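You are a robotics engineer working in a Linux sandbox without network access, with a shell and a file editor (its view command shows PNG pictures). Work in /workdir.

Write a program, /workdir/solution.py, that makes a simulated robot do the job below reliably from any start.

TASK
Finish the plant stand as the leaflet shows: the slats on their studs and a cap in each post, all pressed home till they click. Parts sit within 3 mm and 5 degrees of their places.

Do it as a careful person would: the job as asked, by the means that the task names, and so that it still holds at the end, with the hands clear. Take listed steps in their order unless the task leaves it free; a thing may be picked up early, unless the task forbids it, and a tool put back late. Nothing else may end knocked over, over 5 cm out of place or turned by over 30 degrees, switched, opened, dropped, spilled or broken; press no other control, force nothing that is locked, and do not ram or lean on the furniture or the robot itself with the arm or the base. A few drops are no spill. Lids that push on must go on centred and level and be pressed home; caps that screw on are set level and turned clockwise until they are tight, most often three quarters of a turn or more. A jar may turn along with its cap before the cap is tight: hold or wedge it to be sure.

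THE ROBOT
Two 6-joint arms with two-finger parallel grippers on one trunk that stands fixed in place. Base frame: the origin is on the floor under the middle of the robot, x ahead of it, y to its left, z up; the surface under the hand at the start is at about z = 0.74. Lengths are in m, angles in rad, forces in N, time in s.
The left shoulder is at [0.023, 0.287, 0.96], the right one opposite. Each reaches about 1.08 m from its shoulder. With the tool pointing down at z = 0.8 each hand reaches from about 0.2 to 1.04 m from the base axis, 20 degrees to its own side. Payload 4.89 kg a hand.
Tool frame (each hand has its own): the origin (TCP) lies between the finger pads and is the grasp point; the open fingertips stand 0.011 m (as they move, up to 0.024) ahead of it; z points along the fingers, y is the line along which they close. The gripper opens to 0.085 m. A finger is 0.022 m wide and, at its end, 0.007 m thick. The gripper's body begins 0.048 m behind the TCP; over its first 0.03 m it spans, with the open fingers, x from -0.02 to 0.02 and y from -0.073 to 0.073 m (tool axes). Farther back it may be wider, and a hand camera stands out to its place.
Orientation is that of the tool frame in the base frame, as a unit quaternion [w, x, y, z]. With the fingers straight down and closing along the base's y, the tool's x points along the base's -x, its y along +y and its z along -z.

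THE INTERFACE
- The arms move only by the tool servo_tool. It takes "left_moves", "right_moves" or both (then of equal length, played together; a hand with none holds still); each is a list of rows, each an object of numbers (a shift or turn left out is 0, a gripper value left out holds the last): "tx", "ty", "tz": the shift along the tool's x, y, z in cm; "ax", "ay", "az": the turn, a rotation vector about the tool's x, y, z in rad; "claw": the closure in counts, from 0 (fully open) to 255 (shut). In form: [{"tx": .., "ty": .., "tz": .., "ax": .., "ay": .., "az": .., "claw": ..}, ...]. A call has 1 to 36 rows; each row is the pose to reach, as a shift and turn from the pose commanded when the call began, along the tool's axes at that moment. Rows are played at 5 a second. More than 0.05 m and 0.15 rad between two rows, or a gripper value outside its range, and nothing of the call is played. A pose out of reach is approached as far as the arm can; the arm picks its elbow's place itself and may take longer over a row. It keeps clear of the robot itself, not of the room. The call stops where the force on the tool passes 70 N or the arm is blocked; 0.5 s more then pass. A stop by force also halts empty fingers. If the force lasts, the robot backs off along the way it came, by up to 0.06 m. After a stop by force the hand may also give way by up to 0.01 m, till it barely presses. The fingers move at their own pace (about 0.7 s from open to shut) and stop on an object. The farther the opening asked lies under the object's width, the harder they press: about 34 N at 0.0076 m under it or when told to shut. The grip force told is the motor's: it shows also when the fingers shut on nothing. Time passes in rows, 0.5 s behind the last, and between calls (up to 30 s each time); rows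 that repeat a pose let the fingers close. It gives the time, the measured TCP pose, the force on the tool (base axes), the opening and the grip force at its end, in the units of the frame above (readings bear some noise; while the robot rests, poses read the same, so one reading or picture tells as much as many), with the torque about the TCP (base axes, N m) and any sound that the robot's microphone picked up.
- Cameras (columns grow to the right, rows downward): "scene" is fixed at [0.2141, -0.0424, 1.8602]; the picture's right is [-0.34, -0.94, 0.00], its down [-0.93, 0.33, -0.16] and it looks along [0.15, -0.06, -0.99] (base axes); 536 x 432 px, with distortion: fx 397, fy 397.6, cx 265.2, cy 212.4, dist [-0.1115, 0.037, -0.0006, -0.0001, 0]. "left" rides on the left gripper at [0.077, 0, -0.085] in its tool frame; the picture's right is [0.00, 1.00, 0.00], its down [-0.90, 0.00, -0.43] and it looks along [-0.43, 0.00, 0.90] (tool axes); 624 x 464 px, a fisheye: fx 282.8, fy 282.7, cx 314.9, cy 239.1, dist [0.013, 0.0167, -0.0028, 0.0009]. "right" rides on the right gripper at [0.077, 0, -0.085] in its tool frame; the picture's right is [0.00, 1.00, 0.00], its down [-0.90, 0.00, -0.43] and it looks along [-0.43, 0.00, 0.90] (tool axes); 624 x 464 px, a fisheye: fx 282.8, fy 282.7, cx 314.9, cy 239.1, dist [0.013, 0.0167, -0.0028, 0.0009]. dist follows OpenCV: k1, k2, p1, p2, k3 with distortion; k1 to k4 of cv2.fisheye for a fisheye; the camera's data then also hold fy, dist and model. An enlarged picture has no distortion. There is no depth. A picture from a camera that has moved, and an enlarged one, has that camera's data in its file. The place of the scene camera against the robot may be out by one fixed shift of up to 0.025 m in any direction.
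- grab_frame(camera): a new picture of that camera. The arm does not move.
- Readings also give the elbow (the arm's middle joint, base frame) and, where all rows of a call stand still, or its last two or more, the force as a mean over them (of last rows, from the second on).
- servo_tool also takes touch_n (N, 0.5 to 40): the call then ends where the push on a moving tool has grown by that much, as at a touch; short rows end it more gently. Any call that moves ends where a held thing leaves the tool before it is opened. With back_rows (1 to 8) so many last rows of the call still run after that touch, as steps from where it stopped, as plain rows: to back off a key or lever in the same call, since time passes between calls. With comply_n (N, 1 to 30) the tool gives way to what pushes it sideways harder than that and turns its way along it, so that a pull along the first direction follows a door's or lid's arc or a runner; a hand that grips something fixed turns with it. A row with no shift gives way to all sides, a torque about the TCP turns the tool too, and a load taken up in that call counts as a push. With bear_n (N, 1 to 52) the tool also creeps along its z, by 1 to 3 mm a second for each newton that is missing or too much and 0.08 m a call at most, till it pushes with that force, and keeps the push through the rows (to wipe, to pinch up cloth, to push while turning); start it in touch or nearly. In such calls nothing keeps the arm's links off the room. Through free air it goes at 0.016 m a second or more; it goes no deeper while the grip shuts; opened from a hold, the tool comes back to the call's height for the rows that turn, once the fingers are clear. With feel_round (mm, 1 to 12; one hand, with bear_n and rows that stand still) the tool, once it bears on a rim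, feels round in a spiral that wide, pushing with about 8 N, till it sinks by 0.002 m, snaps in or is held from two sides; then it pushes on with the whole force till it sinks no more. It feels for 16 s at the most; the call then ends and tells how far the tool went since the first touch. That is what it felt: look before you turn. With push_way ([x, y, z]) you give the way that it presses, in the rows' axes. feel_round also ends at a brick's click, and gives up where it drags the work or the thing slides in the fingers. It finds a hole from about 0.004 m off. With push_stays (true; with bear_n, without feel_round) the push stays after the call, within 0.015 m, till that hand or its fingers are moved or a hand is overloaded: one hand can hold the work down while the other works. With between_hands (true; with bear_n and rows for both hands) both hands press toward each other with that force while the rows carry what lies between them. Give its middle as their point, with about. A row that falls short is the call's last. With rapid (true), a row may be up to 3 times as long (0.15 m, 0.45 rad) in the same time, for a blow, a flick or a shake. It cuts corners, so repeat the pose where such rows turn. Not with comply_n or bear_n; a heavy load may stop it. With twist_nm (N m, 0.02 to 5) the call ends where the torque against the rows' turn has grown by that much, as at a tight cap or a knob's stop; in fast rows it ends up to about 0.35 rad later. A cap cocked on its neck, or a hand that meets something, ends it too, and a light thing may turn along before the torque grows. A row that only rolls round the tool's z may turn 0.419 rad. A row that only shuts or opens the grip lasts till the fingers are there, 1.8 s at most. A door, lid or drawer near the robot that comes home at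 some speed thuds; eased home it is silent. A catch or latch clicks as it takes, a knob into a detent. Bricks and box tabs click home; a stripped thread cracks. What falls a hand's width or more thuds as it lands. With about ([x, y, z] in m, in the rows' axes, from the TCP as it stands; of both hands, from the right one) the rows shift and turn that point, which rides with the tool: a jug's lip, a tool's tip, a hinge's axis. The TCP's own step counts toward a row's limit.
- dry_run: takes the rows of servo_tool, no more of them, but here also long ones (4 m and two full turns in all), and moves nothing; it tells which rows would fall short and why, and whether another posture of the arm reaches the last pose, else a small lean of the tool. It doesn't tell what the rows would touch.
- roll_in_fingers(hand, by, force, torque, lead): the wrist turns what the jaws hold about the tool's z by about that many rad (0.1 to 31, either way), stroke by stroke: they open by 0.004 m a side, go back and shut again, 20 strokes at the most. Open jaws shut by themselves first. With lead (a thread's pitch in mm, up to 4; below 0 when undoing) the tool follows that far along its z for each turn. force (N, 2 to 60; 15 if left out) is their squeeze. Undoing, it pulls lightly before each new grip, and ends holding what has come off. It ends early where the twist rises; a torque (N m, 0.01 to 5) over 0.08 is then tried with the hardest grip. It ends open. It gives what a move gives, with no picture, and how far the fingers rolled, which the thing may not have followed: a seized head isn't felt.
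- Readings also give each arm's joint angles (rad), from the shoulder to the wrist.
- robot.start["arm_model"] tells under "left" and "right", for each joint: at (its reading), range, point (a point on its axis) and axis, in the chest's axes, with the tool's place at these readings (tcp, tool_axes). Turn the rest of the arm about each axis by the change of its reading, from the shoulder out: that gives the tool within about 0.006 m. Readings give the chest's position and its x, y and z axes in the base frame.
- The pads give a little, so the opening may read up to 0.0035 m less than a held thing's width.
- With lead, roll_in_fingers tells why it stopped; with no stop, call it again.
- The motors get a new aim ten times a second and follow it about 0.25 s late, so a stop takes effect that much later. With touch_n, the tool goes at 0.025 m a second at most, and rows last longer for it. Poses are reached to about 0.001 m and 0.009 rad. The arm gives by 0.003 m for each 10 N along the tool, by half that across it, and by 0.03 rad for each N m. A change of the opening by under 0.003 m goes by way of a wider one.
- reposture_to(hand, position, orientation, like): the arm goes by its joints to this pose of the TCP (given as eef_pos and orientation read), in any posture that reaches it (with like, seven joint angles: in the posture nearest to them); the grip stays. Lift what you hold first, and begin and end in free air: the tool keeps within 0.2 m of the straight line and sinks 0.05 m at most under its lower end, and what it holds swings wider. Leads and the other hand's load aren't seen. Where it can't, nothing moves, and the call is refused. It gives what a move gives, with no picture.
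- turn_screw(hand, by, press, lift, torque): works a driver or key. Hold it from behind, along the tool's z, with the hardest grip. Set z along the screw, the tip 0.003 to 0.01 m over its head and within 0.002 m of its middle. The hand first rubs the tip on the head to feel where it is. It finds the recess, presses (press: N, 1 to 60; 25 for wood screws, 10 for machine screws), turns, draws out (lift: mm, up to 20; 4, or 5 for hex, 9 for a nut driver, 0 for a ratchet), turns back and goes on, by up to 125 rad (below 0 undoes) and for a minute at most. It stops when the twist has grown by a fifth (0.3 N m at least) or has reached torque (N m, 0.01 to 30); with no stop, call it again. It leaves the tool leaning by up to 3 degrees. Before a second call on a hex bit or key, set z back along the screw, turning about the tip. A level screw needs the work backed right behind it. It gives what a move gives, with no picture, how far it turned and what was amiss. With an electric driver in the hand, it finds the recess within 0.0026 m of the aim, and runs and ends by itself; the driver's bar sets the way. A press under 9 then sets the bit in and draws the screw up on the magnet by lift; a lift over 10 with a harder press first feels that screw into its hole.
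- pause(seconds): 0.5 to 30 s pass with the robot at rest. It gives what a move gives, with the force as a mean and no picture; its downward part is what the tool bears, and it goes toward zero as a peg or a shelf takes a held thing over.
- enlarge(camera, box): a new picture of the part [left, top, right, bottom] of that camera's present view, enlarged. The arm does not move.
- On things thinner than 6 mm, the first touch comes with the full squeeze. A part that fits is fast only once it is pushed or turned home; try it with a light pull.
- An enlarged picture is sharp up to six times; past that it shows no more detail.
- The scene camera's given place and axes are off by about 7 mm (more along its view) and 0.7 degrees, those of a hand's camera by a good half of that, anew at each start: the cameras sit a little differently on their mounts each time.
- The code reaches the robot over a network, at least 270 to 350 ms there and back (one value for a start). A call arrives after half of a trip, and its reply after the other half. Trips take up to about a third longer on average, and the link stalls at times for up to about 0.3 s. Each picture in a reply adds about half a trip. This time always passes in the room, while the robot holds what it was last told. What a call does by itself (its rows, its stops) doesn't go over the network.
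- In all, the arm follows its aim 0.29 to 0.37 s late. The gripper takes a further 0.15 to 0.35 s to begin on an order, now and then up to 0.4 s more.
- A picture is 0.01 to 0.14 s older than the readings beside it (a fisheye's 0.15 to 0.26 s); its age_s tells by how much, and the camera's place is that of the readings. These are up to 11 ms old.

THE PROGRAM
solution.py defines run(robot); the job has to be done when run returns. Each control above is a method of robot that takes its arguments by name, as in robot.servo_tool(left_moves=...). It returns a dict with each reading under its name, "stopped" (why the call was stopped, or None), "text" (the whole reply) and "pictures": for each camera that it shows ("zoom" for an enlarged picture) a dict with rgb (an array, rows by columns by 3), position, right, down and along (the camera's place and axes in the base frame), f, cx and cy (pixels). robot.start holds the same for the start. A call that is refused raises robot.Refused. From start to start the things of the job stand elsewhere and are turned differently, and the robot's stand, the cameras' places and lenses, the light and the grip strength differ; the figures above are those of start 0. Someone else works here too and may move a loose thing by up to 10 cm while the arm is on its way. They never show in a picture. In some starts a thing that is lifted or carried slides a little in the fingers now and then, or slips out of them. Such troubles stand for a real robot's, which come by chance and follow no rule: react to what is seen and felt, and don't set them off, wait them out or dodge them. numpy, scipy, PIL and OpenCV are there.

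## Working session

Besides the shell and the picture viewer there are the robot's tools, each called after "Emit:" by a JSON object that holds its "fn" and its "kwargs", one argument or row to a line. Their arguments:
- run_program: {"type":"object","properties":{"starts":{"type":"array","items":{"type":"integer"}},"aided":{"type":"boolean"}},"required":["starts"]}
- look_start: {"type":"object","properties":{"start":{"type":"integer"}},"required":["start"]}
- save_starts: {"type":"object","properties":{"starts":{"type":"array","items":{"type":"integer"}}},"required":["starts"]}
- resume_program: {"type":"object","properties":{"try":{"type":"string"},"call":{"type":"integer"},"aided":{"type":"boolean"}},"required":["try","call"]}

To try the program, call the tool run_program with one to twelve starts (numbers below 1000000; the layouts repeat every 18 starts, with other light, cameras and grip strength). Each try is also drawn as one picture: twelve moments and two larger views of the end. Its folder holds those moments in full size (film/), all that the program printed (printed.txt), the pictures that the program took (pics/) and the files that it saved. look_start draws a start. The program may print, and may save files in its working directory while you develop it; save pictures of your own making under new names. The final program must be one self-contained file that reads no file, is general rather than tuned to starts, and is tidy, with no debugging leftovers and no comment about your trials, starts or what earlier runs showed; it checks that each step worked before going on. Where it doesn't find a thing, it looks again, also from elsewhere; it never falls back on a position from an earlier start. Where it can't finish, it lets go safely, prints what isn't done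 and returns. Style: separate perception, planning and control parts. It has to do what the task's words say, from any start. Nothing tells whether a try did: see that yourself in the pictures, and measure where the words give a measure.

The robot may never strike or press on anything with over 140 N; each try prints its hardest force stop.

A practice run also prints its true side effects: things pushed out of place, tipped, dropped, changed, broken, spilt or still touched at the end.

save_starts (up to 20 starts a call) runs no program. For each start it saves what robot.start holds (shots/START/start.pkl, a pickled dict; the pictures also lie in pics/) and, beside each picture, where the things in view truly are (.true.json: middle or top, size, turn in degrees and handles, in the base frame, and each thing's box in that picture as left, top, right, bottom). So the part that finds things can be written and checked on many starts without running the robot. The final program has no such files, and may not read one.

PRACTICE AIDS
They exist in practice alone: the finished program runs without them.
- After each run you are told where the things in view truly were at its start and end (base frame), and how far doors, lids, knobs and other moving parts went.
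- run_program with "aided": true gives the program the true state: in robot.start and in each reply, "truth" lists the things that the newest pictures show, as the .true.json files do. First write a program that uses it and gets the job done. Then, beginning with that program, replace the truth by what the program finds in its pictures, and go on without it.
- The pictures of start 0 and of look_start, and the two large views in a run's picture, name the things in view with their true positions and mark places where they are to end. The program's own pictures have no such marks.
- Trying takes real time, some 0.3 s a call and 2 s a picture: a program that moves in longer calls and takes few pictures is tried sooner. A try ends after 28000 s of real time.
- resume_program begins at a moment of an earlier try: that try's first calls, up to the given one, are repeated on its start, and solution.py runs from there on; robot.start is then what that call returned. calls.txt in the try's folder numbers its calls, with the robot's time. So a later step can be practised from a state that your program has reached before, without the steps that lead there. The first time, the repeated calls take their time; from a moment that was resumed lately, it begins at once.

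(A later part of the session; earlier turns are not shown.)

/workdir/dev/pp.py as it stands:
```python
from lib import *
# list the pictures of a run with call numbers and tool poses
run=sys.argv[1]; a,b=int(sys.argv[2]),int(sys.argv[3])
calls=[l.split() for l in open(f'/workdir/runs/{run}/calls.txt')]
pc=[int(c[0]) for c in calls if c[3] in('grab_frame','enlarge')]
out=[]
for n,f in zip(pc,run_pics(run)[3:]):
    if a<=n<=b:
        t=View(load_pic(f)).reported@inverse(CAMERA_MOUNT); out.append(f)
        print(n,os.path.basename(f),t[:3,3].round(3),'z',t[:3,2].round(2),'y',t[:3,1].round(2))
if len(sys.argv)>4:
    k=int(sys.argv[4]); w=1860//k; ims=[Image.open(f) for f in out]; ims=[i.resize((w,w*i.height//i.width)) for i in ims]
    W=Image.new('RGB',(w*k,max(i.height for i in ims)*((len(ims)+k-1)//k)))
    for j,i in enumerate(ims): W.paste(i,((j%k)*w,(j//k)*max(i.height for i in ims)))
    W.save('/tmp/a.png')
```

```bash
cd /workdir; cat src/p1.py
```

```text
"""Finish the two-step plant stand: three slats on the low step, three on the high step, then six caps.

The file has five parts: shapes (geometry and the measures of the kit), perception (pictures to poses),
planning (reach, clearance, viewpoints, grasps), control (the two hands) and the job that ties them together.
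Lengths are in metres and angles in radians; a pose is a 4 x 4 matrix in the base frame.
"""
import contextlib
import copy
import functools
import itertools
import math
from dataclasses import dataclass

import cv2
import numpy as np
from scipy import ndimage
from scipy.optimize import least_squares, linear_sum_assignment
from scipy.spatial.transform import Rotation

# =====================================================================================================
# Shapes
# =====================================================================================================

X, Y, Z = np.eye(3)
CORNER_SIGNS = np.array(list(itertools.product((-1.0, 1.0), repeat=3)))


def make_pose(rotation=None, position=(0.0, 0.0, 0.0)):
    pose = np.eye(4)
    if rotation is not None:
        pose[:3, :3] = rotation
    pose[:3, 3] = position
    return pose


def shift(x=0.0, y=0.0, z=0.0):
    return make_pose(position=(x, y, z))


def turn(axis, angle=1.0):
    return make_pose(cv2.Rodrigues(np.asarray(axis, float) * angle)[0])


def inverse(pose):
    return make_pose(pose[:3, :3].T, -pose[:3, :3].T @ pose[:3, 3])


def transform(pose, points):
    return np.asarray(points, float) @ pose[:3, :3].T + pose[:3, 3]


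def unit(vectors):
    return vectors / (np.linalg.norm(vectors, axis=-1, keepdims=True) + 1e-12)


def rotation_vector(rotation):
    return Rotation.from_matrix(rotation).as_rotvec()


def nudged(pose, step):
    """The pose shifted by step[:3] and turned by step[3:], both in its own axes."""
    return pose @ shift(*step[:3]) @ turn(step[3:])


def difference(pose, other):
    """The step that `nudged` needs to take `pose` to `other`."""
    relative = inverse(pose) @ other
    return np.concatenate([relative[:3, 3], rotation_vector(relative[:3, :3])])


def distance(pose, other):
    return float(np.linalg.norm(pose[:3, 3] - other[:3, 3]))


def angle_between(a, b):
    return math.acos(max(-1.0, min(1.0, float(a @ b))))


def turn_between(pose, other):
    return float(np.linalg.norm(difference(pose, other)[3:]))


def straight(start, goal, longest, widest):
    """Evenly spaced poses after `start` up to `goal`, at most so far and so many radians apart."""
    step = difference(start, goal)
    count = max(1, math.ceil(np.linalg.norm(step[:3]) / longest), math.ceil(np.linalg.norm(step[3:]) / widest))
    return [nudged(start, step * (index + 1) / count) for index in range(count)]


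class Boxes:
    """A set of oriented boxes, each with a margin of room that it asks for."""

    def __init__(self, centres=(), halves=(), axes=None, margins=0.0):
        self.centres = np.array(centres, float).reshape(-1, 3)
        self.halves = np.array(halves, float).reshape(-1, 3)
        count = len(self.centres)
        self.axes = np.broadcast_to(np.eye(3) if axes is None else axes, (count, 3, 3))
        self.margins = np.broadcast_to(margins, (count,))

    @classmethod
    def spanning(cls, limits, margins=0.0):
        """From rows of (x from, x to, y from, y to, z from, z to)."""
        limits = np.array(limits, float).reshape(-1, 3, 2)
        return cls(limits.mean(2), np.ptp(limits, axis=2) / 2, margins=margins)

    @classmethod
    def joined(cls, sets):
        sets = [cls(), *sets]
        return cls(*(np.concatenate([getattr(one, field) for one in sets])
                     for field in ("centres", "halves", "axes", "margins")))

    def __len__(self):
        return len(self.centres)

    def __getitem__(self, index):
        return Boxes(self.centres[index], self.halves[index], self.axes[index], self.margins[index])

    def __add__(self, other):
        return Boxes.joined([self, other])

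    def at(self, pose):
        return Boxes(transform(pose, self.centres), self.halves, pose[:3, :3] @ self.axes, self.margins)

    def grown(self, amount):
        return Boxes(self.centres, self.halves + amount, self.axes, self.margins)

    def asking(self, margins):
        return Boxes(self.centres, self.halves, self.axes, margins)

    def corners(self):
        return self.centres[:, None] + (CORNER_SIGNS * self.halves[:, None]) @ self.axes.transpose(0, 2, 1)

    def crossed_by(self, origin, points, beyond=1.0):
        """For each point: does the ray from the origin meet a box within `beyond` times the way to the point?"""
        start = np.einsum("bi,bij->bj", origin - self.centres, self.axes)[:, None]
        way = (points - origin) @ self.axes
        way = np.where(np.abs(way) < 1e-12, 1e-12, way)
        first, second = (-self.halves[:, None] - start) / way, (self.halves[:, None] - start) / way
        enter, leave = np.minimum(first, second).max(2), np.maximum(first, second).min(2)
        return ((enter < leave) & (leave > 0) & (enter < beyond)).any(0)

    def gap_to(self, other, enough=0.03):
        """The least room between the two sets beyond their margins (separating axes), up to `enough`."""
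        offset = other.centres[None] - self.centres[:, None]
        margin = self.margins[:, None] + other.margins[None]
        local = np.abs(np.einsum("abi,bij->abj", offset, other.axes)) - other.halves
        rough = np.linalg.norm(np.maximum(local, 0), axis=2) - np.linalg.norm(self.halves, axis=1)[:, None]
        i, j = np.nonzero(rough - margin < enough)
        if not len(i):
            return enough
        mine, theirs = self.axes[i].transpose(0, 2, 1), other.axes[j].transpose(0, 2, 1)
        skew = np.cross(mine[:, :, None], theirs[:, None]).reshape(-1, 9, 3)
        normals = np.concatenate([mine, theirs, unit(skew + 1e-7)], axis=1)
        extent = (np.abs(normals @ self.axes[i]) @ self.halves[i][:, :, None]
                  + np.abs(normals @ other.axes[j]) @ other.halves[j][:, :, None])
        gaps = (np.abs(normals @ offset[i, j][:, :, None]) - extent)[:, :, 0].max(1) - margin[i, j]
        return min(enough, float(gaps.min()))


# ----- The kit. The stand's origin is the middle of its foot; x runs along the slats, +y toward the low step.

BENCH_HEIGHT = 0.74
BOARD_THICKNESS = 0.01
HALF_SPAN = 0.095
POST_HALF, OPENING_HALF, BAR_HALF = 0.0125, 0.0105, 0.01
LOW_RAIL_TOP, HIGH_RAIL_TOP, CROSSBAR_TOP = 0.065, 0.125, 0.04
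STUD_HEIGHT = 0.012
STUD_PLACES = (0.0375, 0.1325, 0.085)
RING_RADIUS = 0.0065
POST_TOPS = np.array([(side * HALF_SPAN, y, top) for y, top in ((0.17, 0.087), (0.0, 0.147), (-0.17, 0.147))
                      for side in (1, -1)])


def _bars(xs, ys, top, along):
    half = [BAR_HALF] * 3
    half[along] = HALF_SPAN - POST_HALF if along == 0 else 0.085 - POST_HALF
    centres = [(x, y, top - BAR_HALF) for x in xs for y in ys]
    return Boxes(centres, [half] * len(centres))


POSTS = Boxes(POST_TOPS * (1, 1, 0.5), [(POST_HALF, POST_HALF, top / 2) for top in POST_TOPS[:, 2]])
LOW_RAILS = _bars((-HALF_SPAN, HALF_SPAN), (0.085,), LOW_RAIL_TOP, along=1)
HIGH_RAILS = _bars((-HALF_SPAN, HALF_SPAN), (-0.085,), HIGH_RAIL_TOP, along=1)
CROSSBARS = _bars((0.0,), (-0.17, 0.0, 0.17), CROSSBAR_TOP, along=0)
STAND = Boxes.joined([POSTS, LOW_RAILS, HIGH_RAILS, CROSSBARS])
STUDS = Boxes.spanning([(x - 0.003, x + 0.003, way * y - 0.003, way * y + 0.003, top, top + STUD_HEIGHT)
                        for way, top in ((1, LOW_RAIL_TOP), (-1, HIGH_RAIL_TOP))
                        for y in STUD_PLACES for x in (-HALF_SPAN, HALF_SPAN)])


@dataclass(frozen=True, eq=False)
class Kind:
    """A kind of part. Its origin is where it is gripped; z points up when it is mounted."""
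    name: str
    colour: str
    tint: str
    shape: Boxes
    rounding: tuple      # radius of each box's edges
    symmetry: int        # alike after 1/symmetry of a turn about z
    engagement: float    # how far it travels from first entering to home
    let_go_at: float     # how far short of home the fingers leave it, to stay clear of its neighbours

    @property
    def top(self):
        return self.shape.halves[0, 2]

    def alike(self, pose):
        return [pose @ turn(Z, 2 * math.pi * k / self.symmetry) for k in range(self.symmetry)]


SLAT = Kind("slat", "wood", "ruddy", Boxes([(0, 0, 0)], [(0.108, 0.015, 0.0075)]), (0.0005,), 2, STUD_HEIGHT, 0.007)
CAP_LAYERS = ((0.0125, -0.0045, 0.0045), (0.0103, -0.0145, -0.003), (0.0088, -0.0175, -0.0125))
CAP_SHAPE = Boxes.spanning([(-half, half, -half, half, low, high) for half, low, high in CAP_LAYERS])
CAP = Kind("cap", "black", "dull", CAP_SHAPE, (0.0022, 0.0003, 0.0003), 4, 0.013, 0.0)
CAP_LYING = math.radians(77)


@dataclass(eq=False)
class Part:
    kind: Kind
    pose: np.ndarray
    agreement: float = 0.0     # how well the latest pictures bore the pose out
    failures: int = 0

    def boxes(self):
        return self.kind.shape.at(self.pose)


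@dataclass(eq=False)
class Seat:
    """Where a part belongs, in the stand's axes."""
    name: str
    kind: Kind
    place: np.ndarray
    post: int = -1
    filled: bool = False
    pressed: bool = False
    clicked: bool = False
    attempts: int = 0


def leaflet_seats():
    """The twelve seats in the leaflet's order."""
    seats = [Seat(f"{level} slat {number + 1}", SLAT, shift(0, way * y, top + SLAT.top))
             for level, way, top in (("low", 1, LOW_RAIL_TOP), ("high", -1, HIGH_RAIL_TOP))
             for number, y in enumerate(STUD_PLACES)]
    return seats + [Seat(f"cap {post + 1}", CAP, shift(*top) @ shift(z=CAP.top), post)
                    for post, top in enumerate(POST_TOPS)]


def resting(kind, rotation, x, y, support):
    """The pose of a part that rests with this rotation on a level support."""
    return shift(x, y, support - kind.shape.at(rotation).corners()[..., 2].min()) @ rotation


# ----- The work place, in the axes of the parts board's top.

BOARD = Boxes.spanning([(-0.165, 0.165, -0.41, 0.41, -BOARD_THICKNESS, 0)])
BENCH = Boxes.spanning([(-1, 1, -1.5, 1.5, -0.5, -BOARD_THICKNESS)])
WALL = Boxes.spanning([(0.42, 1, -1.5, 1.5, -0.1, 1.5)])
CLUTTER = ((-0.25, 0.055), (0.2, 0.28))     # from which x on other things on the bench may be how tall

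# ----- The leaflet on its rest, from the middle of the foot's front edge; and the robot's trunk, in the base frame.

LEAFLET_FOOT = Boxes.spanning([(0, 0.19, -0.21, 0.21, 0, 0.006)])
LEAFLET_SHEET = Boxes.spanning([(0, 0.08, -0.21, 0.21, 0, 0.3)]).at(shift(x=0.02) @ turn(Y, math.radians(29)))
LEAFLET = (LEAFLET_FOOT + LEAFLET_SHEET).asking(0.007)
TRUNK = Boxes.spanning([(-0.2, 0.16, -0.58, 0.58, 0.5, 0.8), (-0.11, -0.045, -0.03, 0.03, 0.8, 2)], margins=0.004)


@dataclass
class Surroundings:
    """What can hide a thing from a camera, and what has the thing's colour and so spoils it even from behind."""
    screens: Boxes = Boxes()
    alike: Boxes = Boxes()

    def blocking(self, eye):
        """All of it as screens: what is alike is shrunk toward the eye, where it covers the same rays."""
        alike = self.alike
        return self.screens + Boxes(eye + 0.1 * (alike.centres - eye), 0.1 * alike.halves, alike.axes)


class Scene:
    """What is known of the stand, its seats and the loose parts."""

    def __init__(self, stand):
        self.stand = self.board = stand
        self.leaflet = LEAFLET.grown((0, 0.15, 0.02)).at(stand @ shift(0.155, 0, -BOARD_THICKNESS))
        self.bench_limits = np.array([[-1.0, 1.0], [-1.5, 1.5]])
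        self.clear_stretch = np.array([-0.49, 0.49])
        self.seats, self.parts = leaflet_seats(), []

    def inside_bench(self, points):
        """How far inside the bench's edges the points are."""
        local = transform(inverse(self.board), points)[..., :2]
        return np.minimum(local - self.bench_limits[:, 0], self.bench_limits[:, 1] - local).min(-1)

    def off_bench(self):
        """Thin slabs, level with the bench, through which one looks past it at the floor."""
        (near, far), (right, left) = self.bench_limits
        spans = ((-2, near, -2, 2), (far, 2, -2, 2), (-2, 2, -2, right), (-2, 2, left, 2))
        return Boxes.spanning([(*span, -BOARD_THICKNESS - 0.001, -BOARD_THICKNESS) for span in spans]).at(self.board)

    def surroundings(self, kind, without=None):
        alike = [part.boxes() for part in self.loose_parts(kind) if part is not without]
        alike += [self.seated(seat) for seat in self.seats if seat.kind is kind and seat.filled]
        if kind is CAP:
            alike.append(self.off_bench())
        return Surroundings(self.assembly() + self.loose(without), Boxes.joined(alike).grown(0.0015))

    def supports(self):
        return self.board[2, 3], self.board[2, 3] - BOARD_THICKNESS

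    def loose_parts(self, kind):
        return [part for part in self.parts if part.kind is kind]

    def empty_seats(self, kind):
        return [seat for seat in self.seats if seat.kind is kind and not seat.filled]

    def open_posts(self):
        return [seat.post for seat in self.empty_seats(CAP)]

    def seated(self, seat):
        return seat.kind.shape.at(self.stand @ seat.place)

    def mounted(self):
        return Boxes.joined([self.seated(seat) for seat in self.seats if seat.filled])

    def assembly(self):
        return (STAND.at(self.stand) + self.mounted()).asking(0.0005)

    def loose(self, without=None):
        return Boxes.joined([part.boxes() for part in self.parts if part is not without]).asking(0.002)

    def add(self, part):
        """Take in a loose part. The bench is taken to be clear of other things as far out as parts have lain."""
        self.parts.append(part)
        if part.agreement > 0:
            along = transform(inverse(self.board), part.boxes().corners())[..., 1].ravel()
            places = [*self.clear_stretch, *along - 0.05, *along + 0.05]
            self.clear_stretch = np.array([min(places), max(places)])

    def obstacles(self, without=None):
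        """All that a hand must miss."""
        ends = zip((self.bench_limits[1, 0], self.clear_stretch[1]), (self.clear_stretch[0], self.bench_limits[1, 1]))
        clutter = Boxes.spanning([(x, 1, *end, -0.1, top) for end in ends for x, top in CLUTTER if end[0] < end[1]])
        room = (BOARD.grown((0.003, 0.003, 0)) + BENCH).asking(0.001) + WALL + clutter
        return Boxes.joined([room.at(self.board), self.leaflet, TRUNK, self.assembly(), STUDS.at(self.stand),
                             self.loose(without)])


# ----- The hand, in the tool's axes.

FULL_OPENING = 0.085
PAD_HALF_WIDTH = 0.011
CAMERA_MOUNT = make_pose(np.array([Y, unit(np.array([-0.903, 0, -0.43])), unit(np.array([-0.43, 0, 0.903]))]).T,
                         (0.077, 0, -0.085))
HAND_BODY = Boxes.spanning([(-0.02, 0.02, -0.045, 0.045, -0.1, -0.048),
                            (-0.014, 0.014, -0.072, 0.072, -0.096, -0.064),
                            (-0.04, 0.04, -0.04, 0.04, -0.2, -0.095),
                            (-0.056, -0.028, -0.02, 0.02, -0.122, -0.08)], margins=0.005)
CAMERA_BODY = Boxes.spanning([(0.066, 0.104, -0.018, 0.018, -0.115, -0.077),
                              (0.035, 0.07, -0.008, 0.008, -0.128, -0.098)], margins=0.006)


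def fingertip(opening):
    """How far the fingertips stand ahead of the TCP."""
    return math.sqrt(0.0572 ** 2 - (opening / 2 - 0.005) ** 2) - 0.0327


@functools.lru_cache(maxsize=64)
def fingers(opening):
    """Pad, back, joint and outer link of both fingers."""
    inner, tip = opening / 2, fingertip(opening)
    finger = Boxes.spanning([(-PAD_HALF_WIDTH, PAD_HALF_WIDTH, inner, inner + 0.007, tip - 0.038, tip),
                             (-0.008, 0.008, inner + 0.007, inner + 0.0145, tip - 0.04, tip - 0.0065),
                             (-0.0195, 0.0195, inner - 0.002, inner + 0.03, -0.05, tip - 0.037)], margins=(0, 0, 0.002))
    knuckle, joint = np.array([0, 0.064, -0.07]), np.array([0, inner + 0.029, tip - 0.046])
    along = unit(joint - knuckle)
    finger += Boxes([(knuckle + joint) / 2], [(0.014, 0.008, np.linalg.norm(joint - knuckle) / 2 + 0.007)],
                    np.array([X, np.cross(along, X), along]).T, margins=0.002)
    return finger + finger.at(turn(Z, math.pi))


def hand_shape(*openings):
    return Boxes.joined([HAND_BODY, CAMERA_BODY, *map(fingers, openings)])


def blind_spots(opening, leeway=0.0015):
    """What of the hand stands in its own camera's picture."""
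    return fingers(opening).grown(leeway) + Boxes.spanning([(-0.02, 0.02, -0.085, 0.085, -0.1, -0.052)])
```

```bash
cd /workdir; python3 dev/pp.py 015_start54 130 186 4
```

```text
133 167_zoom.png [ 0.511 -0.254  0.905] z [ 0. -0. -1.] y [ 0.  1. -0.]
135 169_zoom.png [ 0.564 -0.274  0.885] z [-0.44  0.01 -0.9 ] y [ 0.78  0.5  -0.38]
138 173_right.png [ 0.49  -0.254  0.825] z [-0.  0. -1.] y [-0.  1.  0.]
143 178_right.png [ 0.482 -0.047  0.963] z [ 0.01  0.01 -1.  ] y [-0.01  1.    0.01]
145 180_right.png [ 0.508 -0.048  0.964] z [ 0.04  0.   -1.  ] y [0. 1. 0.]
159 196_right.png [ 0.488 -0.093  0.992] z [-0.    0.22 -0.98] y [0.   0.98 0.22]
161 198_right.png [ 0.573 -0.052  0.974] z [-0.44  0.   -0.9 ] y [ 0.78  0.5  -0.38]
163 200_right.png [0.424 0.011 0.979] z [ 0.3 -0.3 -0.9] y [ 0.52  0.85 -0.11]
166 203_right.png [ 0.545 -0.104  0.977] z [-0.31  0.31 -0.9 ] y [-0.95 -0.05  0.31]
168 206_zoom.png [ 0.395 -0.054  0.989] z [ 0.15  0.15 -0.98] y [-0.85 -0.48 -0.21]
170 208_zoom.png [0.411 0.02  0.969] z [-0.   -0.44 -0.9 ] y [-0.5  -0.78  0.38]
173 211_right.png [ 0.477 -0.046  0.906] z [-0.59 -0.07 -0.8 ] y [ 0.11  0.98 -0.17]
178 217_right.png [ 0.46  -0.047  0.959] z [ 0.31  0.01 -0.95] y [-0.    1.    0.01]
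185 224_right.png [ 0.466 -0.046  0.954] z [ 0.18  0.   -0.98] y [0. 1. 0.]
```

View /tmp/a.png

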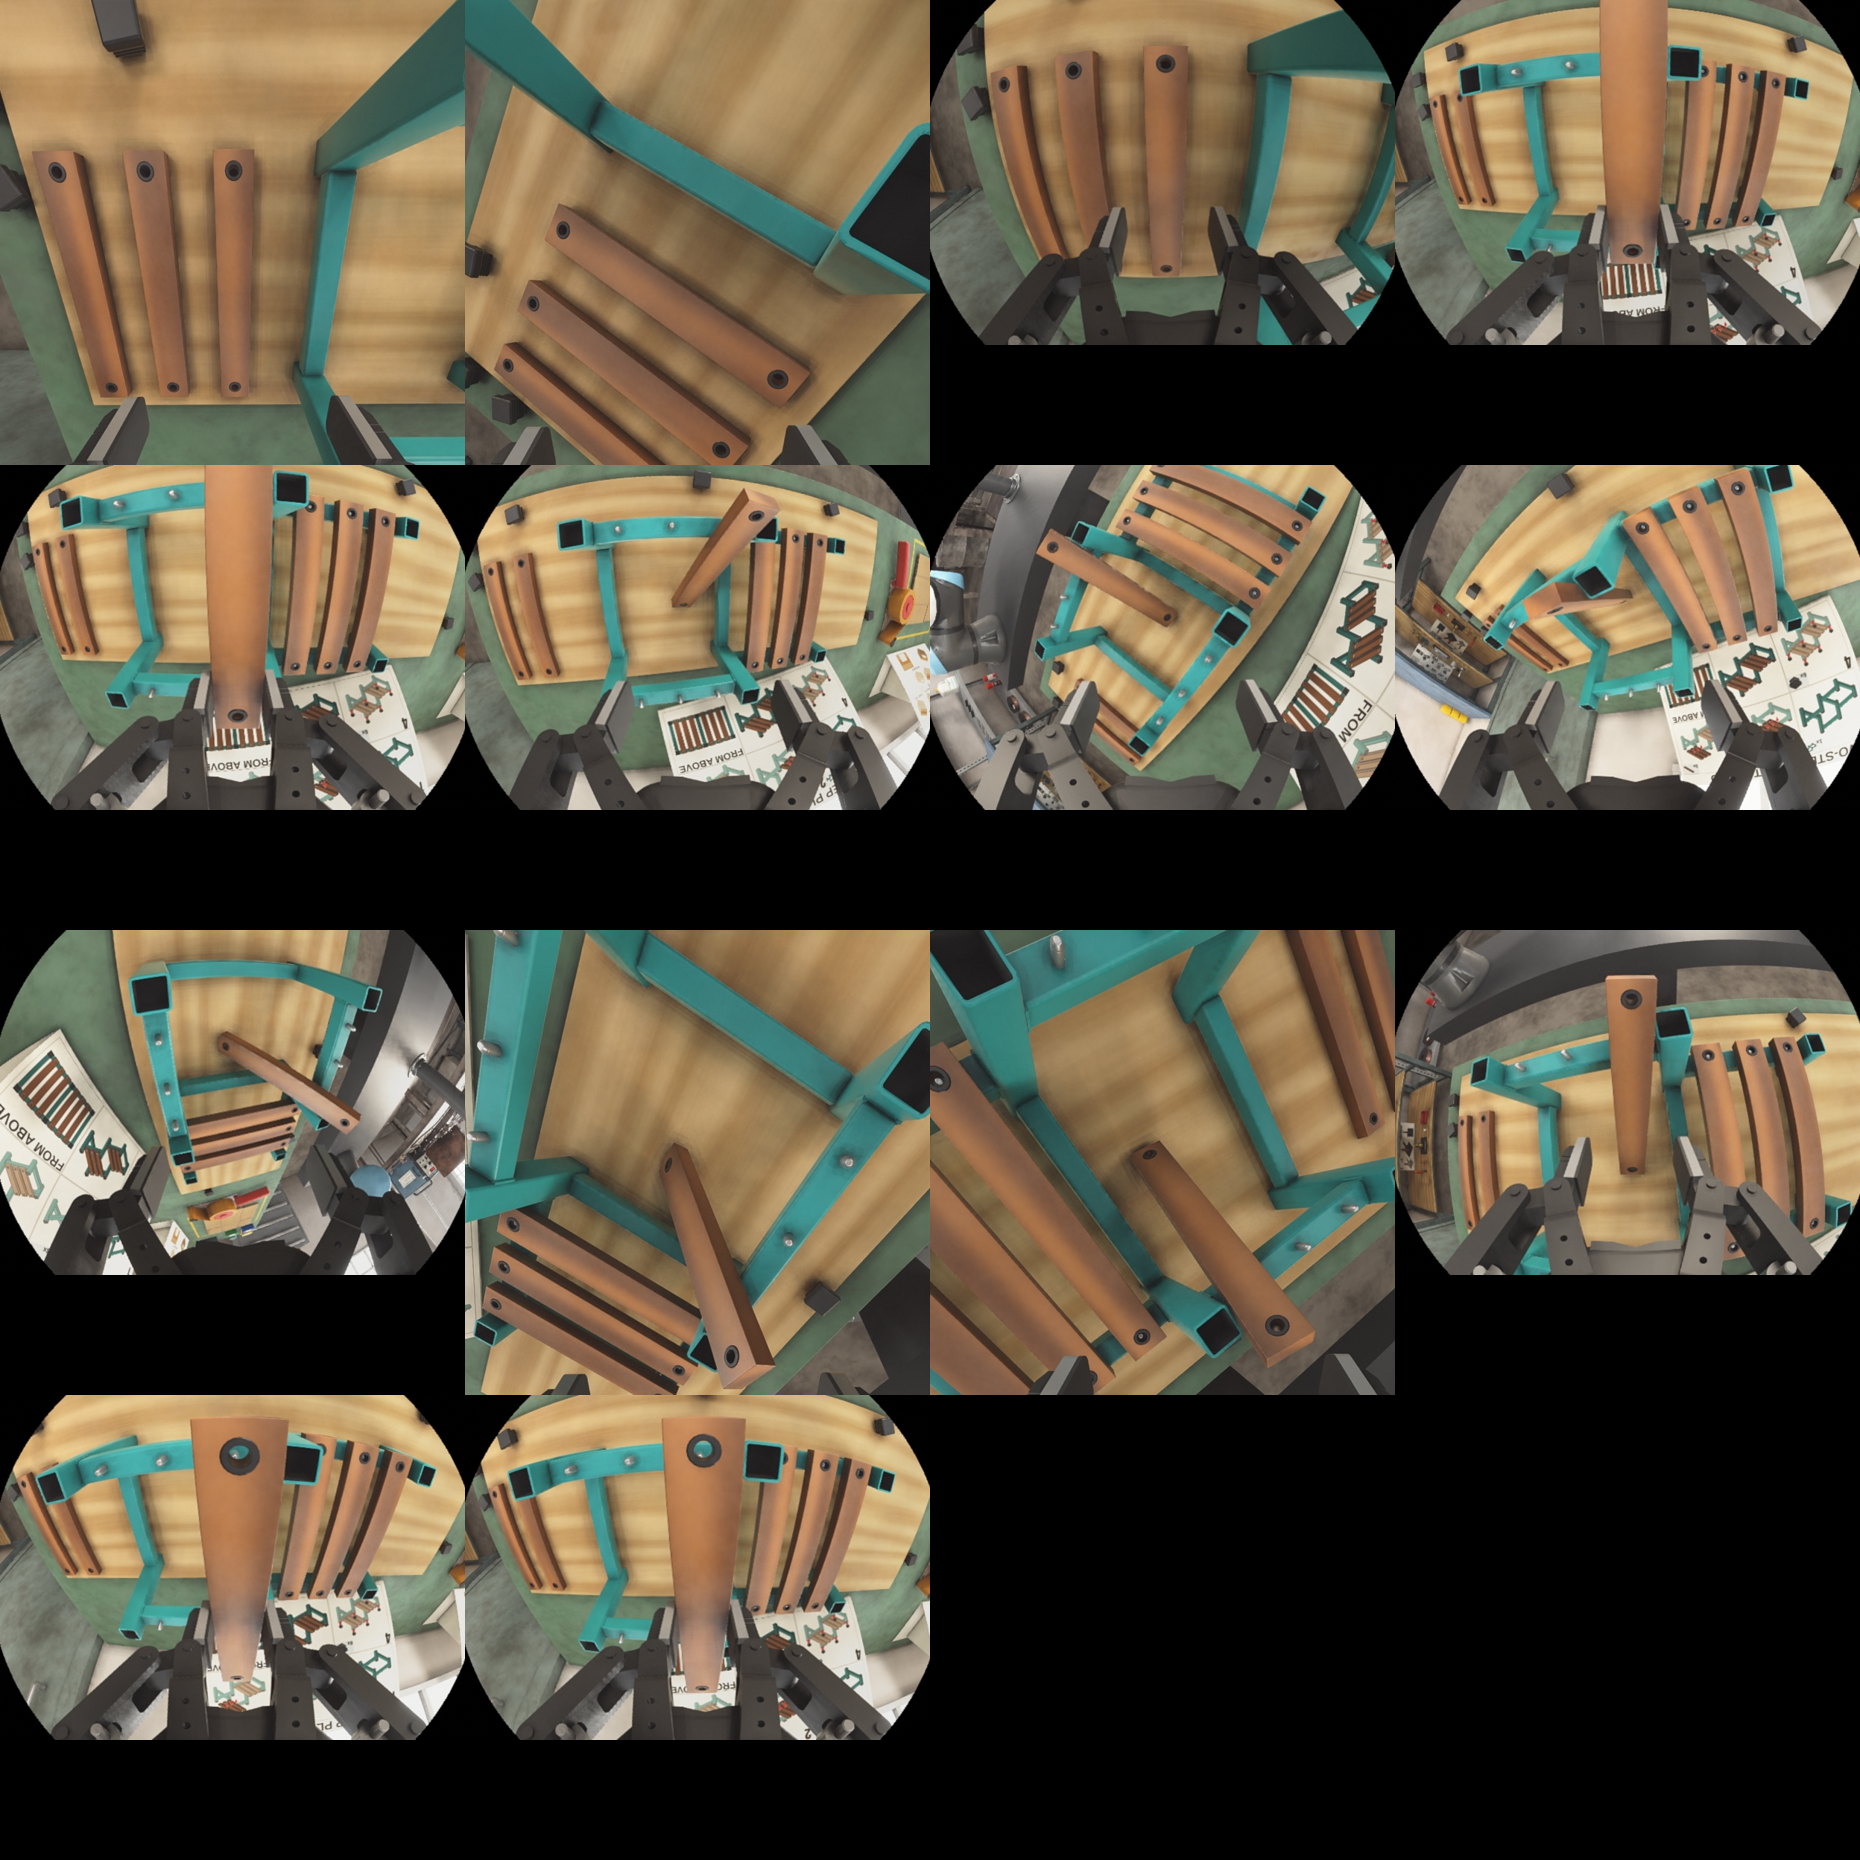

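```bash
cd /workdir; cat src/p2.py | sed -n 1,400p
```

```text
# =====================================================================================================
# Perception
# =====================================================================================================

MAP_SCALE = 128     # colour maps are kept as 16-bit multiples of one over this
PLAUSIBLE, CONVINCING = 0.5, 0.7
FEWEST_EDGES = 30


def ramp(values, zero, one):
    return np.clip((values - zero) / (one - zero), 0, 1)


def chroma(rgb):
    """Redness and blueness against green, as logarithms, so that they hardly depend on the light."""
    logs = np.log(rgb + 3.0)
    return logs[..., 0] - logs[..., 1], logs[..., 2] - logs[..., 1]


def colour_cast(picture):
    """The chroma of the gripper's own grey body, which fills the bottom middle of a hand camera's picture."""
    height, width = picture["rgb"].shape[:2]
    body = picture["rgb"][int(0.95 * height):, int(0.44 * width):int(0.56 * width)]
    return tuple(float(np.clip(value, -0.12, 0.12)) for value in chroma(body.reshape(-1, 3).mean(0)))


def colour_maps(rgb, cast):
    """By name: the smoothed picture, how much each pixel has each of the scene's colours (0 to 1), and two tints.

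    The tints (ruddy, dull) rise steadily toward a part's colour, so that its edges show against a like background.
    """
    rgb = rgb.astype(np.float32)
    smooth = cv2.GaussianBlur(rgb, (0, 0), 0.7)
    red, blue = (cv2.GaussianBlur(tint - offset, (0, 0), 1.0) for tint, offset in zip(chroma(rgb), cast))
    vivid, hue = np.hypot(red, blue), np.degrees(np.arctan2(-blue, red))
    warm, dark = ramp(vivid, 0.1, 0.18) * ramp(hue, 10, 20) * ramp(vivid, 0.95, 0.8), ramp(smooth[..., 1], 170, 130)
    yield "smooth", smooth
    yield "teal", ramp(-red, 0.2, 0.4) * ramp(blue - red, 0.15, 0.3) * ramp(blue, 0.25, 0.15)
    yield "wood", warm * ramp(hue, 59, 51)
    yield "board", warm * ramp(hue, 53, 59) * ramp(hue, 105, 95)
    yield "bench", ramp(vivid, 0.1, 0.16) * ramp(hue, 105, 115) * ramp(hue, 168, 160)
    yield "black", ramp(np.hypot(red, blue - 0.02), 0.19, 0.09) * dark
    yield "ruddy", 2.7 * ramp(red, 0.11, 0.43)
    yield "dull", 1.5 * ramp(vivid, 0.33, 0.03) * dark - 0.8 * np.log(smooth[..., 1] + 15)


class View:
    """One picture with its camera; `blind` are the boxes of the robot's hand that hide part of it."""

    def __init__(self, picture, mount_error=np.zeros(6), cast=(0.0, 0.0), blind=Boxes()):
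        axes = np.array([picture["right"], picture["down"], picture["along"]], float).T
        self.reported = make_pose(Rotation.from_matrix(axes).as_matrix(), picture["position"])
        self.pose = nudged(self.reported, mount_error)
        self.rgb, self.cast, self.blind = picture["rgb"], cast, blind
        self.focal = np.array([picture["f"], picture.get("fy", picture["f"])], float)
        self.centre = np.array([picture["cx"], picture["cy"]], float)
        self.model, self.distortion = picture.get("model"), picture.get("dist")
        self._maps = None

    @property
    def origin(self):
        return self.pose[:3, 3]

    def project(self, points):
        """Pixels of points; those outside the lens's field land far outside the picture."""
        local = (np.asarray(points, float) - self.origin) @ self.pose[:3, :3]
        flat = local[..., :2] / np.maximum(local[..., 2:], 1e-6)
        radius = np.linalg.norm(flat, axis=-1, keepdims=True) + 1e-12
        field = 4.0
        if self.model == "fisheye":
            angle, field = np.arctan(radius), math.tan(1.08)
            flat = flat / radius * angle * np.polyval([*self.distortion[::-1], 1], angle ** 2)
        elif self.model == "radial":
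            flat, field = flat * np.polyval([*self.distortion[1::-1], 1], radius ** 2), 1.3
        return np.where(radius < field, self.centre + self.focal * flat, -1000.0)

    def contains(self, pixels, border=1):
        return ((pixels >= border) & (pixels <= np.array(self.rgb.shape[1::-1]) - 1 - border)).all(-1)

    def sample(self, name, pixels):
        """The values of one of the picture's colour maps at these pixels."""
        if self._maps is None:
            self._maps = {key: np.round(MAP_SCALE * values).astype(np.int16)
                          for key, values in colour_maps(self.rgb, self.cast)}
        pixels = pixels.astype(np.float32)
        return cv2.remap(self._maps[name], pixels[..., 0], pixels[..., 1], cv2.INTER_LINEAR) / np.float32(MAP_SCALE)


class Sheet:
    """A grid on a level plane, onto which pictures are laid and shapes are cast as a camera sees them."""

    def __init__(self, pose, half_x, half_y, cell):
        self.pose, self.cell = pose, cell
        self.half = np.array([round(half_x / cell), round(half_y / cell)])
        self.shape = tuple(2 * self.half[::-1] + 1)

    def point(self, column, row):
        x, y = (np.asarray(column) - self.half[0]) * self.cell, (np.asarray(row) - self.half[1]) * self.cell
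        return transform(self.pose, np.stack([x, y, np.zeros_like(x)], -1))

    def shadow(self, origin, boxes):
        """The cells that the boxes cover, seen from the origin."""
        mask = np.zeros(self.shape, np.uint8)
        local = inverse(self.pose)
        eye = transform(local, origin)
        rays = unit(transform(local, boxes.corners()) - eye)
        cells = (eye[:2] + rays[..., :2] * (eye[2] / np.maximum(-rays[..., 2:], 0.05))) / self.cell + self.half
        for corners in np.round(cells * 8).astype(np.int32):
            cv2.fillConvexPoly(mask, cv2.convexHull(corners), 1, shift=3)
        return mask.astype(np.float32)

    def lay(self, view, names, around=Surroundings()):
        """The view's colour maps on the sheet, followed by the mask of the cells that it sees."""
        pixels = view.project(self.point(*np.meshgrid(np.arange(self.shape[1]), np.arange(self.shape[0]))))
        above = around.screens[around.screens.corners()[..., 2].max(1, initial=0) > self.pose[2, 3] + 0.002]
        seen = view.contains(pixels) * (1 - self.shadow(view.origin, view.blind + above + around.alike))
        return [view.sample(name, pixels) * seen for name in names] + [seen]

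    def mosaic(self, views, names, around=Surroundings()):
        """The mean of each colour map over the views that see a cell, followed by their number."""
        *sums, count = sum(np.array(self.lay(view, names, around)) for view in views)
        return [total / np.maximum(count, 1) for total in sums] + [count]


def correlate(image, template):
    return cv2.filter2D(image, -1, template, borderType=cv2.BORDER_CONSTANT)


def peak(scores):
    _, best, _, (column, row) = cv2.minMaxLoc(scores)
    return best, column, row


def footprint(boxes, half, cell):
    """A template of the boxes as seen from straight above."""
    return Sheet(np.eye(4), half, half, cell).shadow(100 * Z, boxes)


def across(origin, points, tangents, outward):
    """Unit steps that cross a contour squarely, as seen from the origin, from its inside to its outside."""
    normals = unit(np.cross(tangents, points - origin))
    return normals * np.where((normals * outward).sum(1) < 0, -1, 1)[:, None]


def find_edges(view, points, normals, colour, span):
    """How far along each normal (within the span) the colour ends, and whether such an edge is there."""
    pixel = np.median(np.linalg.norm(points - view.origin, axis=1)) / view.focal[0]
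    step = max(0.5 * pixel, span / 30)
    near, far = max(1, round(pixel / step)), max(3, round(max(3 * pixel, 0.0007) / step))
    count = math.ceil(span / step) + 1
    offsets = np.arange(-count - far, count + far + 1) * step
    pixels = view.project(points[:, None] + offsets[:, None] * normals[:, None])
    tones, likeness = view.sample("smooth", pixels) ** 0.8, view.sample(colour, pixels)

    def moved(values, by):
        return values[:, far + by:far + by + 2 * count + 1]

    slope = np.linalg.norm(moved(tones, 1) - moved(tones, -1), axis=2)
    contrast = np.mean([moved(likeness, -by) - moved(likeness, by) for by in range(near, far + 1)], axis=0)
    merit = slope * np.clip(contrast, 0, 1) ** 2 / (1 + (offsets[far:-far] / span) ** 2)
    rows, best = np.arange(len(points)), 1 + merit[:, 1:-1].argmax(1)
    for _ in range(2):
        best = np.clip(best + np.argmax([slope[rows, best + by] for by in (-1, 0, 1)], axis=0) - 1, 1, 2 * count - 1)
    before, middle, after = (slope[rows, best + by] for by in (-1, 0, 1))
    fraction = np.clip(0.5 * (before - after) / np.minimum(before - 2 * middle + after, -1e-6), -0.5, 0.5)
    found = (contrast[rows, best] > 0.3) & view.contains(pixels[rows, best + far], border=3)
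    return (best - count + fraction) * step, found


# ----- The stand


def search_stand(views, around, half, cell, yaws):
    """The level pose near `around` that best explains the teal in the views, and how well (0 to 1)."""
    levels = []
    for bars in (LOW_RAILS, HIGH_RAILS, CROSSBARS):
        sheet = Sheet(around @ shift(z=bars.centres[0, 2]), half + 0.2, half + 0.2, cell)
        teal, count = sheet.mosaic(views, ["teal"])
        levels.append((bars, np.where(count > 0, teal, 0.1).astype(np.float32)))
    best = (-1.0, around)
    for yaw in yaws:
        total = 0
        for bars, teal in levels:
            inside, beside = (footprint(bars.grown(by).at(turn(Z, yaw)), 0.22, cell) for by in (-0.002, 0.03))
            total = total + correlate(teal, inside / inside.sum() - 0.5 * beside / beside.sum()) / len(levels)
        score, column, row = peak(total)
        if score / 0.8 > best[0]:
            x, y, _ = sheet.point(column, row)
            best = (score / 0.8, make_pose(around[:3, :3], (x, y, around[2, 3])) @ turn(Z, yaw))
    return best[1], best[0]


def find_stand(views):
    """The stand anywhere within the robot's reach, to about a centimetre."""
    middle = shift(0.65, 0, BENCH_HEIGHT + BOARD_THICKNESS)
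    rough, _ = search_stand(views, middle, 0.55, 0.008, np.radians(np.arange(0, 360, 5)))
    return search_stand(views, rough, 0.03, 0.003, np.radians(np.arange(-6, 6.1, 1)))


@dataclass
class Sighting:
    """Points on a post's opening (stand's axes), each on a plane through the camera (normals in its axes)."""
    view: View
    post: int
    points: np.ndarray
    normals: np.ndarray


def sight_posts(view, stand, posts, hidden_by=Boxes(), stray=0.02):
    """The edges of the open posts that the view shows within `stray` of where they are expected."""
    cell = 0.0005
    hole, mouth, rim = (footprint(Boxes([(0, 0, 0)], [(half, half, 0)]), 0.014, cell)
                        for half in (OPENING_HALF - 0.002, OPENING_HALF - 0.0005, POST_HALF - 0.0005))
    rim = rim - mouth
    sides = np.repeat([X, Y, -X, -Y], 9, axis=0)
    tangents = np.cross(Z, sides)
    outline = OPENING_HALF * (sides + tangents * np.tile(np.linspace(-0.72, 0.72, 9), 4)[:, None])
    sightings = []
    for post in posts:
        top = stand @ shift(*POST_TOPS[post])
        if unit(view.origin - top[:3, 3])[2] < 0.45:
            continue
        others = hidden_by + POSTS[np.arange(len(POSTS)) != post].at(stand)
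        sheet = Sheet(top, stray + 0.014, stray + 0.014, cell)
        teal, black, seen = sheet.lay(view, ["teal", "black"], Surroundings(others))
        scores = correlate(2 * black - seen, hole / hole.sum()) + correlate(2 * teal - seen, rim / rim.sum())
        edge = len(hole) // 2
        score, column, row = peak(scores[edge:-edge, edge:-edge])
        if score < 0.6:
            continue
        points = transform(make_pose(top[:3, :3], sheet.point(column + edge, row + edge)), outline)
        normals = across(view.origin, points, tangents @ top[:3, :3].T, sides @ top[:3, :3].T)
        offsets, found = find_edges(view, points, normals, "black", 0.0015)
        found &= ~(view.blind + others).crossed_by(view.origin, points)
        if (found.reshape(4, -1).sum(1) >= 3).sum() >= 3:
            rays = points + offsets[:, None] * normals - view.origin
            planes = unit(np.cross(tangents @ top[:3, :3].T, rays)) @ view.pose[:3, :3]
            sightings.append(Sighting(view, post, (POST_TOPS[post] + outline)[found], planes[found]))
    return sightings


def misfit(sighting, stand, camera):
    """In millimetres, how far the sighted points lie off their planes."""
    return 1000 * (transform(inverse(camera) @ stand, sighting.points) * sighting.normals).sum(1)


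def fit_stand(sightings, stand):
    """The stand slid and turned on its support to fit the sightings, and the typical misfit (mm)."""
    def placed(values):
        return nudged(stand, np.array([values[0], values[1], 0, 0, 0, values[2] * 5]) / 1000)

    def errors(values):
        return np.concatenate([misfit(one, placed(values), one.view.pose) for one in sightings] + [values * 0.2])

    result = least_squares(errors, np.zeros(3), loss="soft_l1", f_scale=0.2)
    return placed(result.x), float(np.median(np.abs(result.fun[:-3])))


def calibrate(sightings, stand):
    """Solve together for the stand's pose and the camera's error on its mount; also gives the typical misfit (mm)."""
    scale = np.array([0.02, 0.02, 0.001, 0.05] + [0.004] * 3 + [0.007] * 3)

    def unpack(values):
        values = values * scale
        return nudged(stand, np.array([*values[:3], 0, 0, values[3]])), values[4:]

    def errors(values):
        pose, mount = unpack(values)
        misfits = [misfit(one, pose, nudged(one.view.reported, mount)) for one in sightings]
        return np.concatenate([*misfits, 0.3 * values])

    result = least_squares(errors, np.zeros(len(scale)), loss="soft_l1", f_scale=0.3)
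    return *unpack(result.x), float(np.median(np.abs(result.fun[:-len(scale)])))


def relocate_stand(scene, views, trusted=0.012):
    """Correct the stand's pose by the open posts in the views, if they show it. One post is `trusted` only so far."""
    sightings = [sighting for view in views for sighting in
                 sight_posts(view, scene.stand, scene.open_posts(), scene.mounted(), stray=0.012)]
    if not sightings:
        return False
    stand, typical = fit_stand(sightings, scene.stand)
    if typical > 0.4 or (len({sighting.post for sighting in sightings}) < 2 and distance(stand, scene.stand) > trusted):
        return False
    scene.stand = stand
    return True


def best_cover(sheet, evidence, inside, outside=Boxes()):
    """The pose on the sheet at which one shape covers the most of the evidence and another the least."""
    stencil = Sheet(np.eye(4), 0.28, 0.45, sheet.cell)

    def best_at(yaw):
        first, second = (stencil.shadow(100 * Z, boxes.at(turn(Z, yaw))) for boxes in (inside, outside))
        return *peak(correlate(evidence.astype(np.float32), first - second * (1 - first))), yaw

    _, column, row, yaw = max(map(best_at, np.radians(np.arange(-20, 20.1, 0.5))))
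    return make_pose(sheet.pose[:3, :3], sheet.point(column, row)) @ turn(Z, yaw)


def find_board(views, stand):
    """The pose of the parts board that the stand is on."""
    sheet = Sheet(stand, 0.36, 0.6, 0.003)
    board, wood, bench, _ = sheet.mosaic(views, ["board", "wood", "bench"], Surroundings(STAND.at(stand)))
    return best_cover(sheet, board + 0.1 * wood - bench, BOARD)


def find_leaflet(views, scene):
    """The leaflet's boxes, by where the front of its foot hides the bench behind the board."""
    sheet = Sheet(scene.board @ shift(0.28, 0, -BOARD_THICKNESS), 0.11, 0.45, 0.003)
    bench, count = sheet.mosaic(views, ["bench"], Surroundings(STAND.at(scene.stand)))
    front = Boxes.spanning([(0, 0.04, -0.21, 0.21, 0, 0)])
    return LEAFLET.at(best_cover(sheet, (0.5 - bench) * (count > 0), front, front.grown(0.02).at(shift(x=-0.02))))


def find_bench_limits(views, board):
    """From where to where the bench reaches along the board's x and y. It is taken to go on where no end is seen."""
    sheet = Sheet(board @ shift(z=-BOARD_THICKNESS), 0.3, 0.6, 0.002)
    black, _ = sheet.mosaic(views, ["black"])
    limits = []
    for axis, half in enumerate(BOARD.halves[0, :2]):
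        middle, band = sheet.half[1 - axis], round(BOARD.halves[0, 1 - axis] / sheet.cell)
        floor = np.median(np.moveaxis(black, axis, 0)[middle - band:middle + band], axis=0)
        places = (np.arange(len(floor)) - sheet.half[axis]) * sheet.cell
        limits.append([way * (way * places[(way * places > half) & (floor > 0.3)]).min(initial=1.0) for way in (-1, 1)])
    return np.array(limits)


# ----- The loose parts


def outline(kind, pose, origin):
    """Points and outward normals of the part's silhouette, seen from the origin."""
    points, normals = [], []
    eye = transform(inverse(pose), origin)
    for index, (centre, half, radius) in enumerate(zip(kind.shape.centres, kind.shape.halves, kind.rounding)):
        core, own, steps, corners = half - radius, [], [], {}
        for along, first, second in ((0, 1, 2), (1, 2, 0), (2, 0, 1)):
            for a, b in itertools.product((-1, 1), repeat=2):
                if (a * (eye - centre)[first] > core[first]) == (b * (eye - centre)[second] > core[second]):
                    continue
                way, outward = np.eye(3)[along], a * np.eye(3)[first] + b * np.eye(3)[second]
                count = int(np.clip(core[along] / 0.0006, 4, 30))
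                own.append(centre + core * (outward + np.linspace(-0.95, 0.95, count)[:, None] * way))
                steps.append(across(eye, own[-1], way, outward))
                for end in (-1, 1):
                    corners.setdefault(tuple(outward + end * way), []).append(steps[-1][0])
        for signs, (before, after) in corners.items() if radius > 0.0015 else ():
            own.append(np.tile(centre + core * signs, (3, 1)))
            steps.append(unit(np.linspace(before, after, 5)[1:-1]))
        steps = np.concatenate(steps)
        own = np.concatenate(own) + radius * steps
        free = ~kind.shape[np.arange(len(kind.shape)) != index].crossed_by(eye, own + 0.0002 * steps, beyond=9)
        points.append(own[free])
        normals.append(steps[free])
    return transform(pose, np.concatenate(points)), np.concatenate(normals) @ pose[:3, :3].T


def rings(pose, origin):
    """Points and outward normals of the two black rings on a slat's top, seen from the origin."""
    angles = np.tile(np.linspace(0, 2 * math.pi, 24, endpoint=False), 2)
    spokes = np.stack([np.cos(angles), np.sin(angles), 0 * angles], 1)
    points = transform(pose, RING_RADIUS * spokes + np.repeat([X, -X], 24, axis=0) * HALF_SPAN + SLAT.top * Z)
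    spokes = spokes @ pose[:3, :3].T
    facing = unit(origin - points) @ pose[:3, 2] > 0.25
    return points[facing], across(origin, points, np.cross(pose[:3, 2], spokes), spokes)[facing]


def visible_edges(kind, pose, view, around, span):
    """For each contour of the part that the view should show: (is it a ring, points, normals, offsets, found)."""
    contours = [(False, around.blocking(view.origin), *outline(kind, pose, view.origin))]
    if kind is SLAT:
        points, normals = rings(pose, view.origin)
        contours.append((True, around.screens, points, -normals))
    for is_ring, screens, points, normals in contours:
        clear = view.contains(view.project(points), border=4) & ~(view.blind + screens).crossed_by(view.origin, points)
        if clear.sum() >= 3:
            points, normals = points[clear], normals[clear]
            yield is_ring, points, normals, *find_edges(view, points, normals, kind.tint, span)


@dataclass
class Fit:
    pose: np.ndarray
    agreement: float = 0.0     # share of the expected edges that are where the pose puts them
    ring_agreement: float = 0.0
    edges: int = 0
    stray: float = 1.0         # how far off those edges are on average, as a share of what is tolerated

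    @property
    def merit(self):
        return self.agreement * (1 - 0.5 * self.stray) + 0.2 * self.ring_agreement


def best_fit(fits):
    return max(fits, key=lambda fit: fit.merit, default=Fit(np.eye(4)))


def fit_part(kind, pose, views, spread, around=Surroundings(), spans=(0.005, 0.003, 0.002, 0.0012, 0.0012), axes=None):
```

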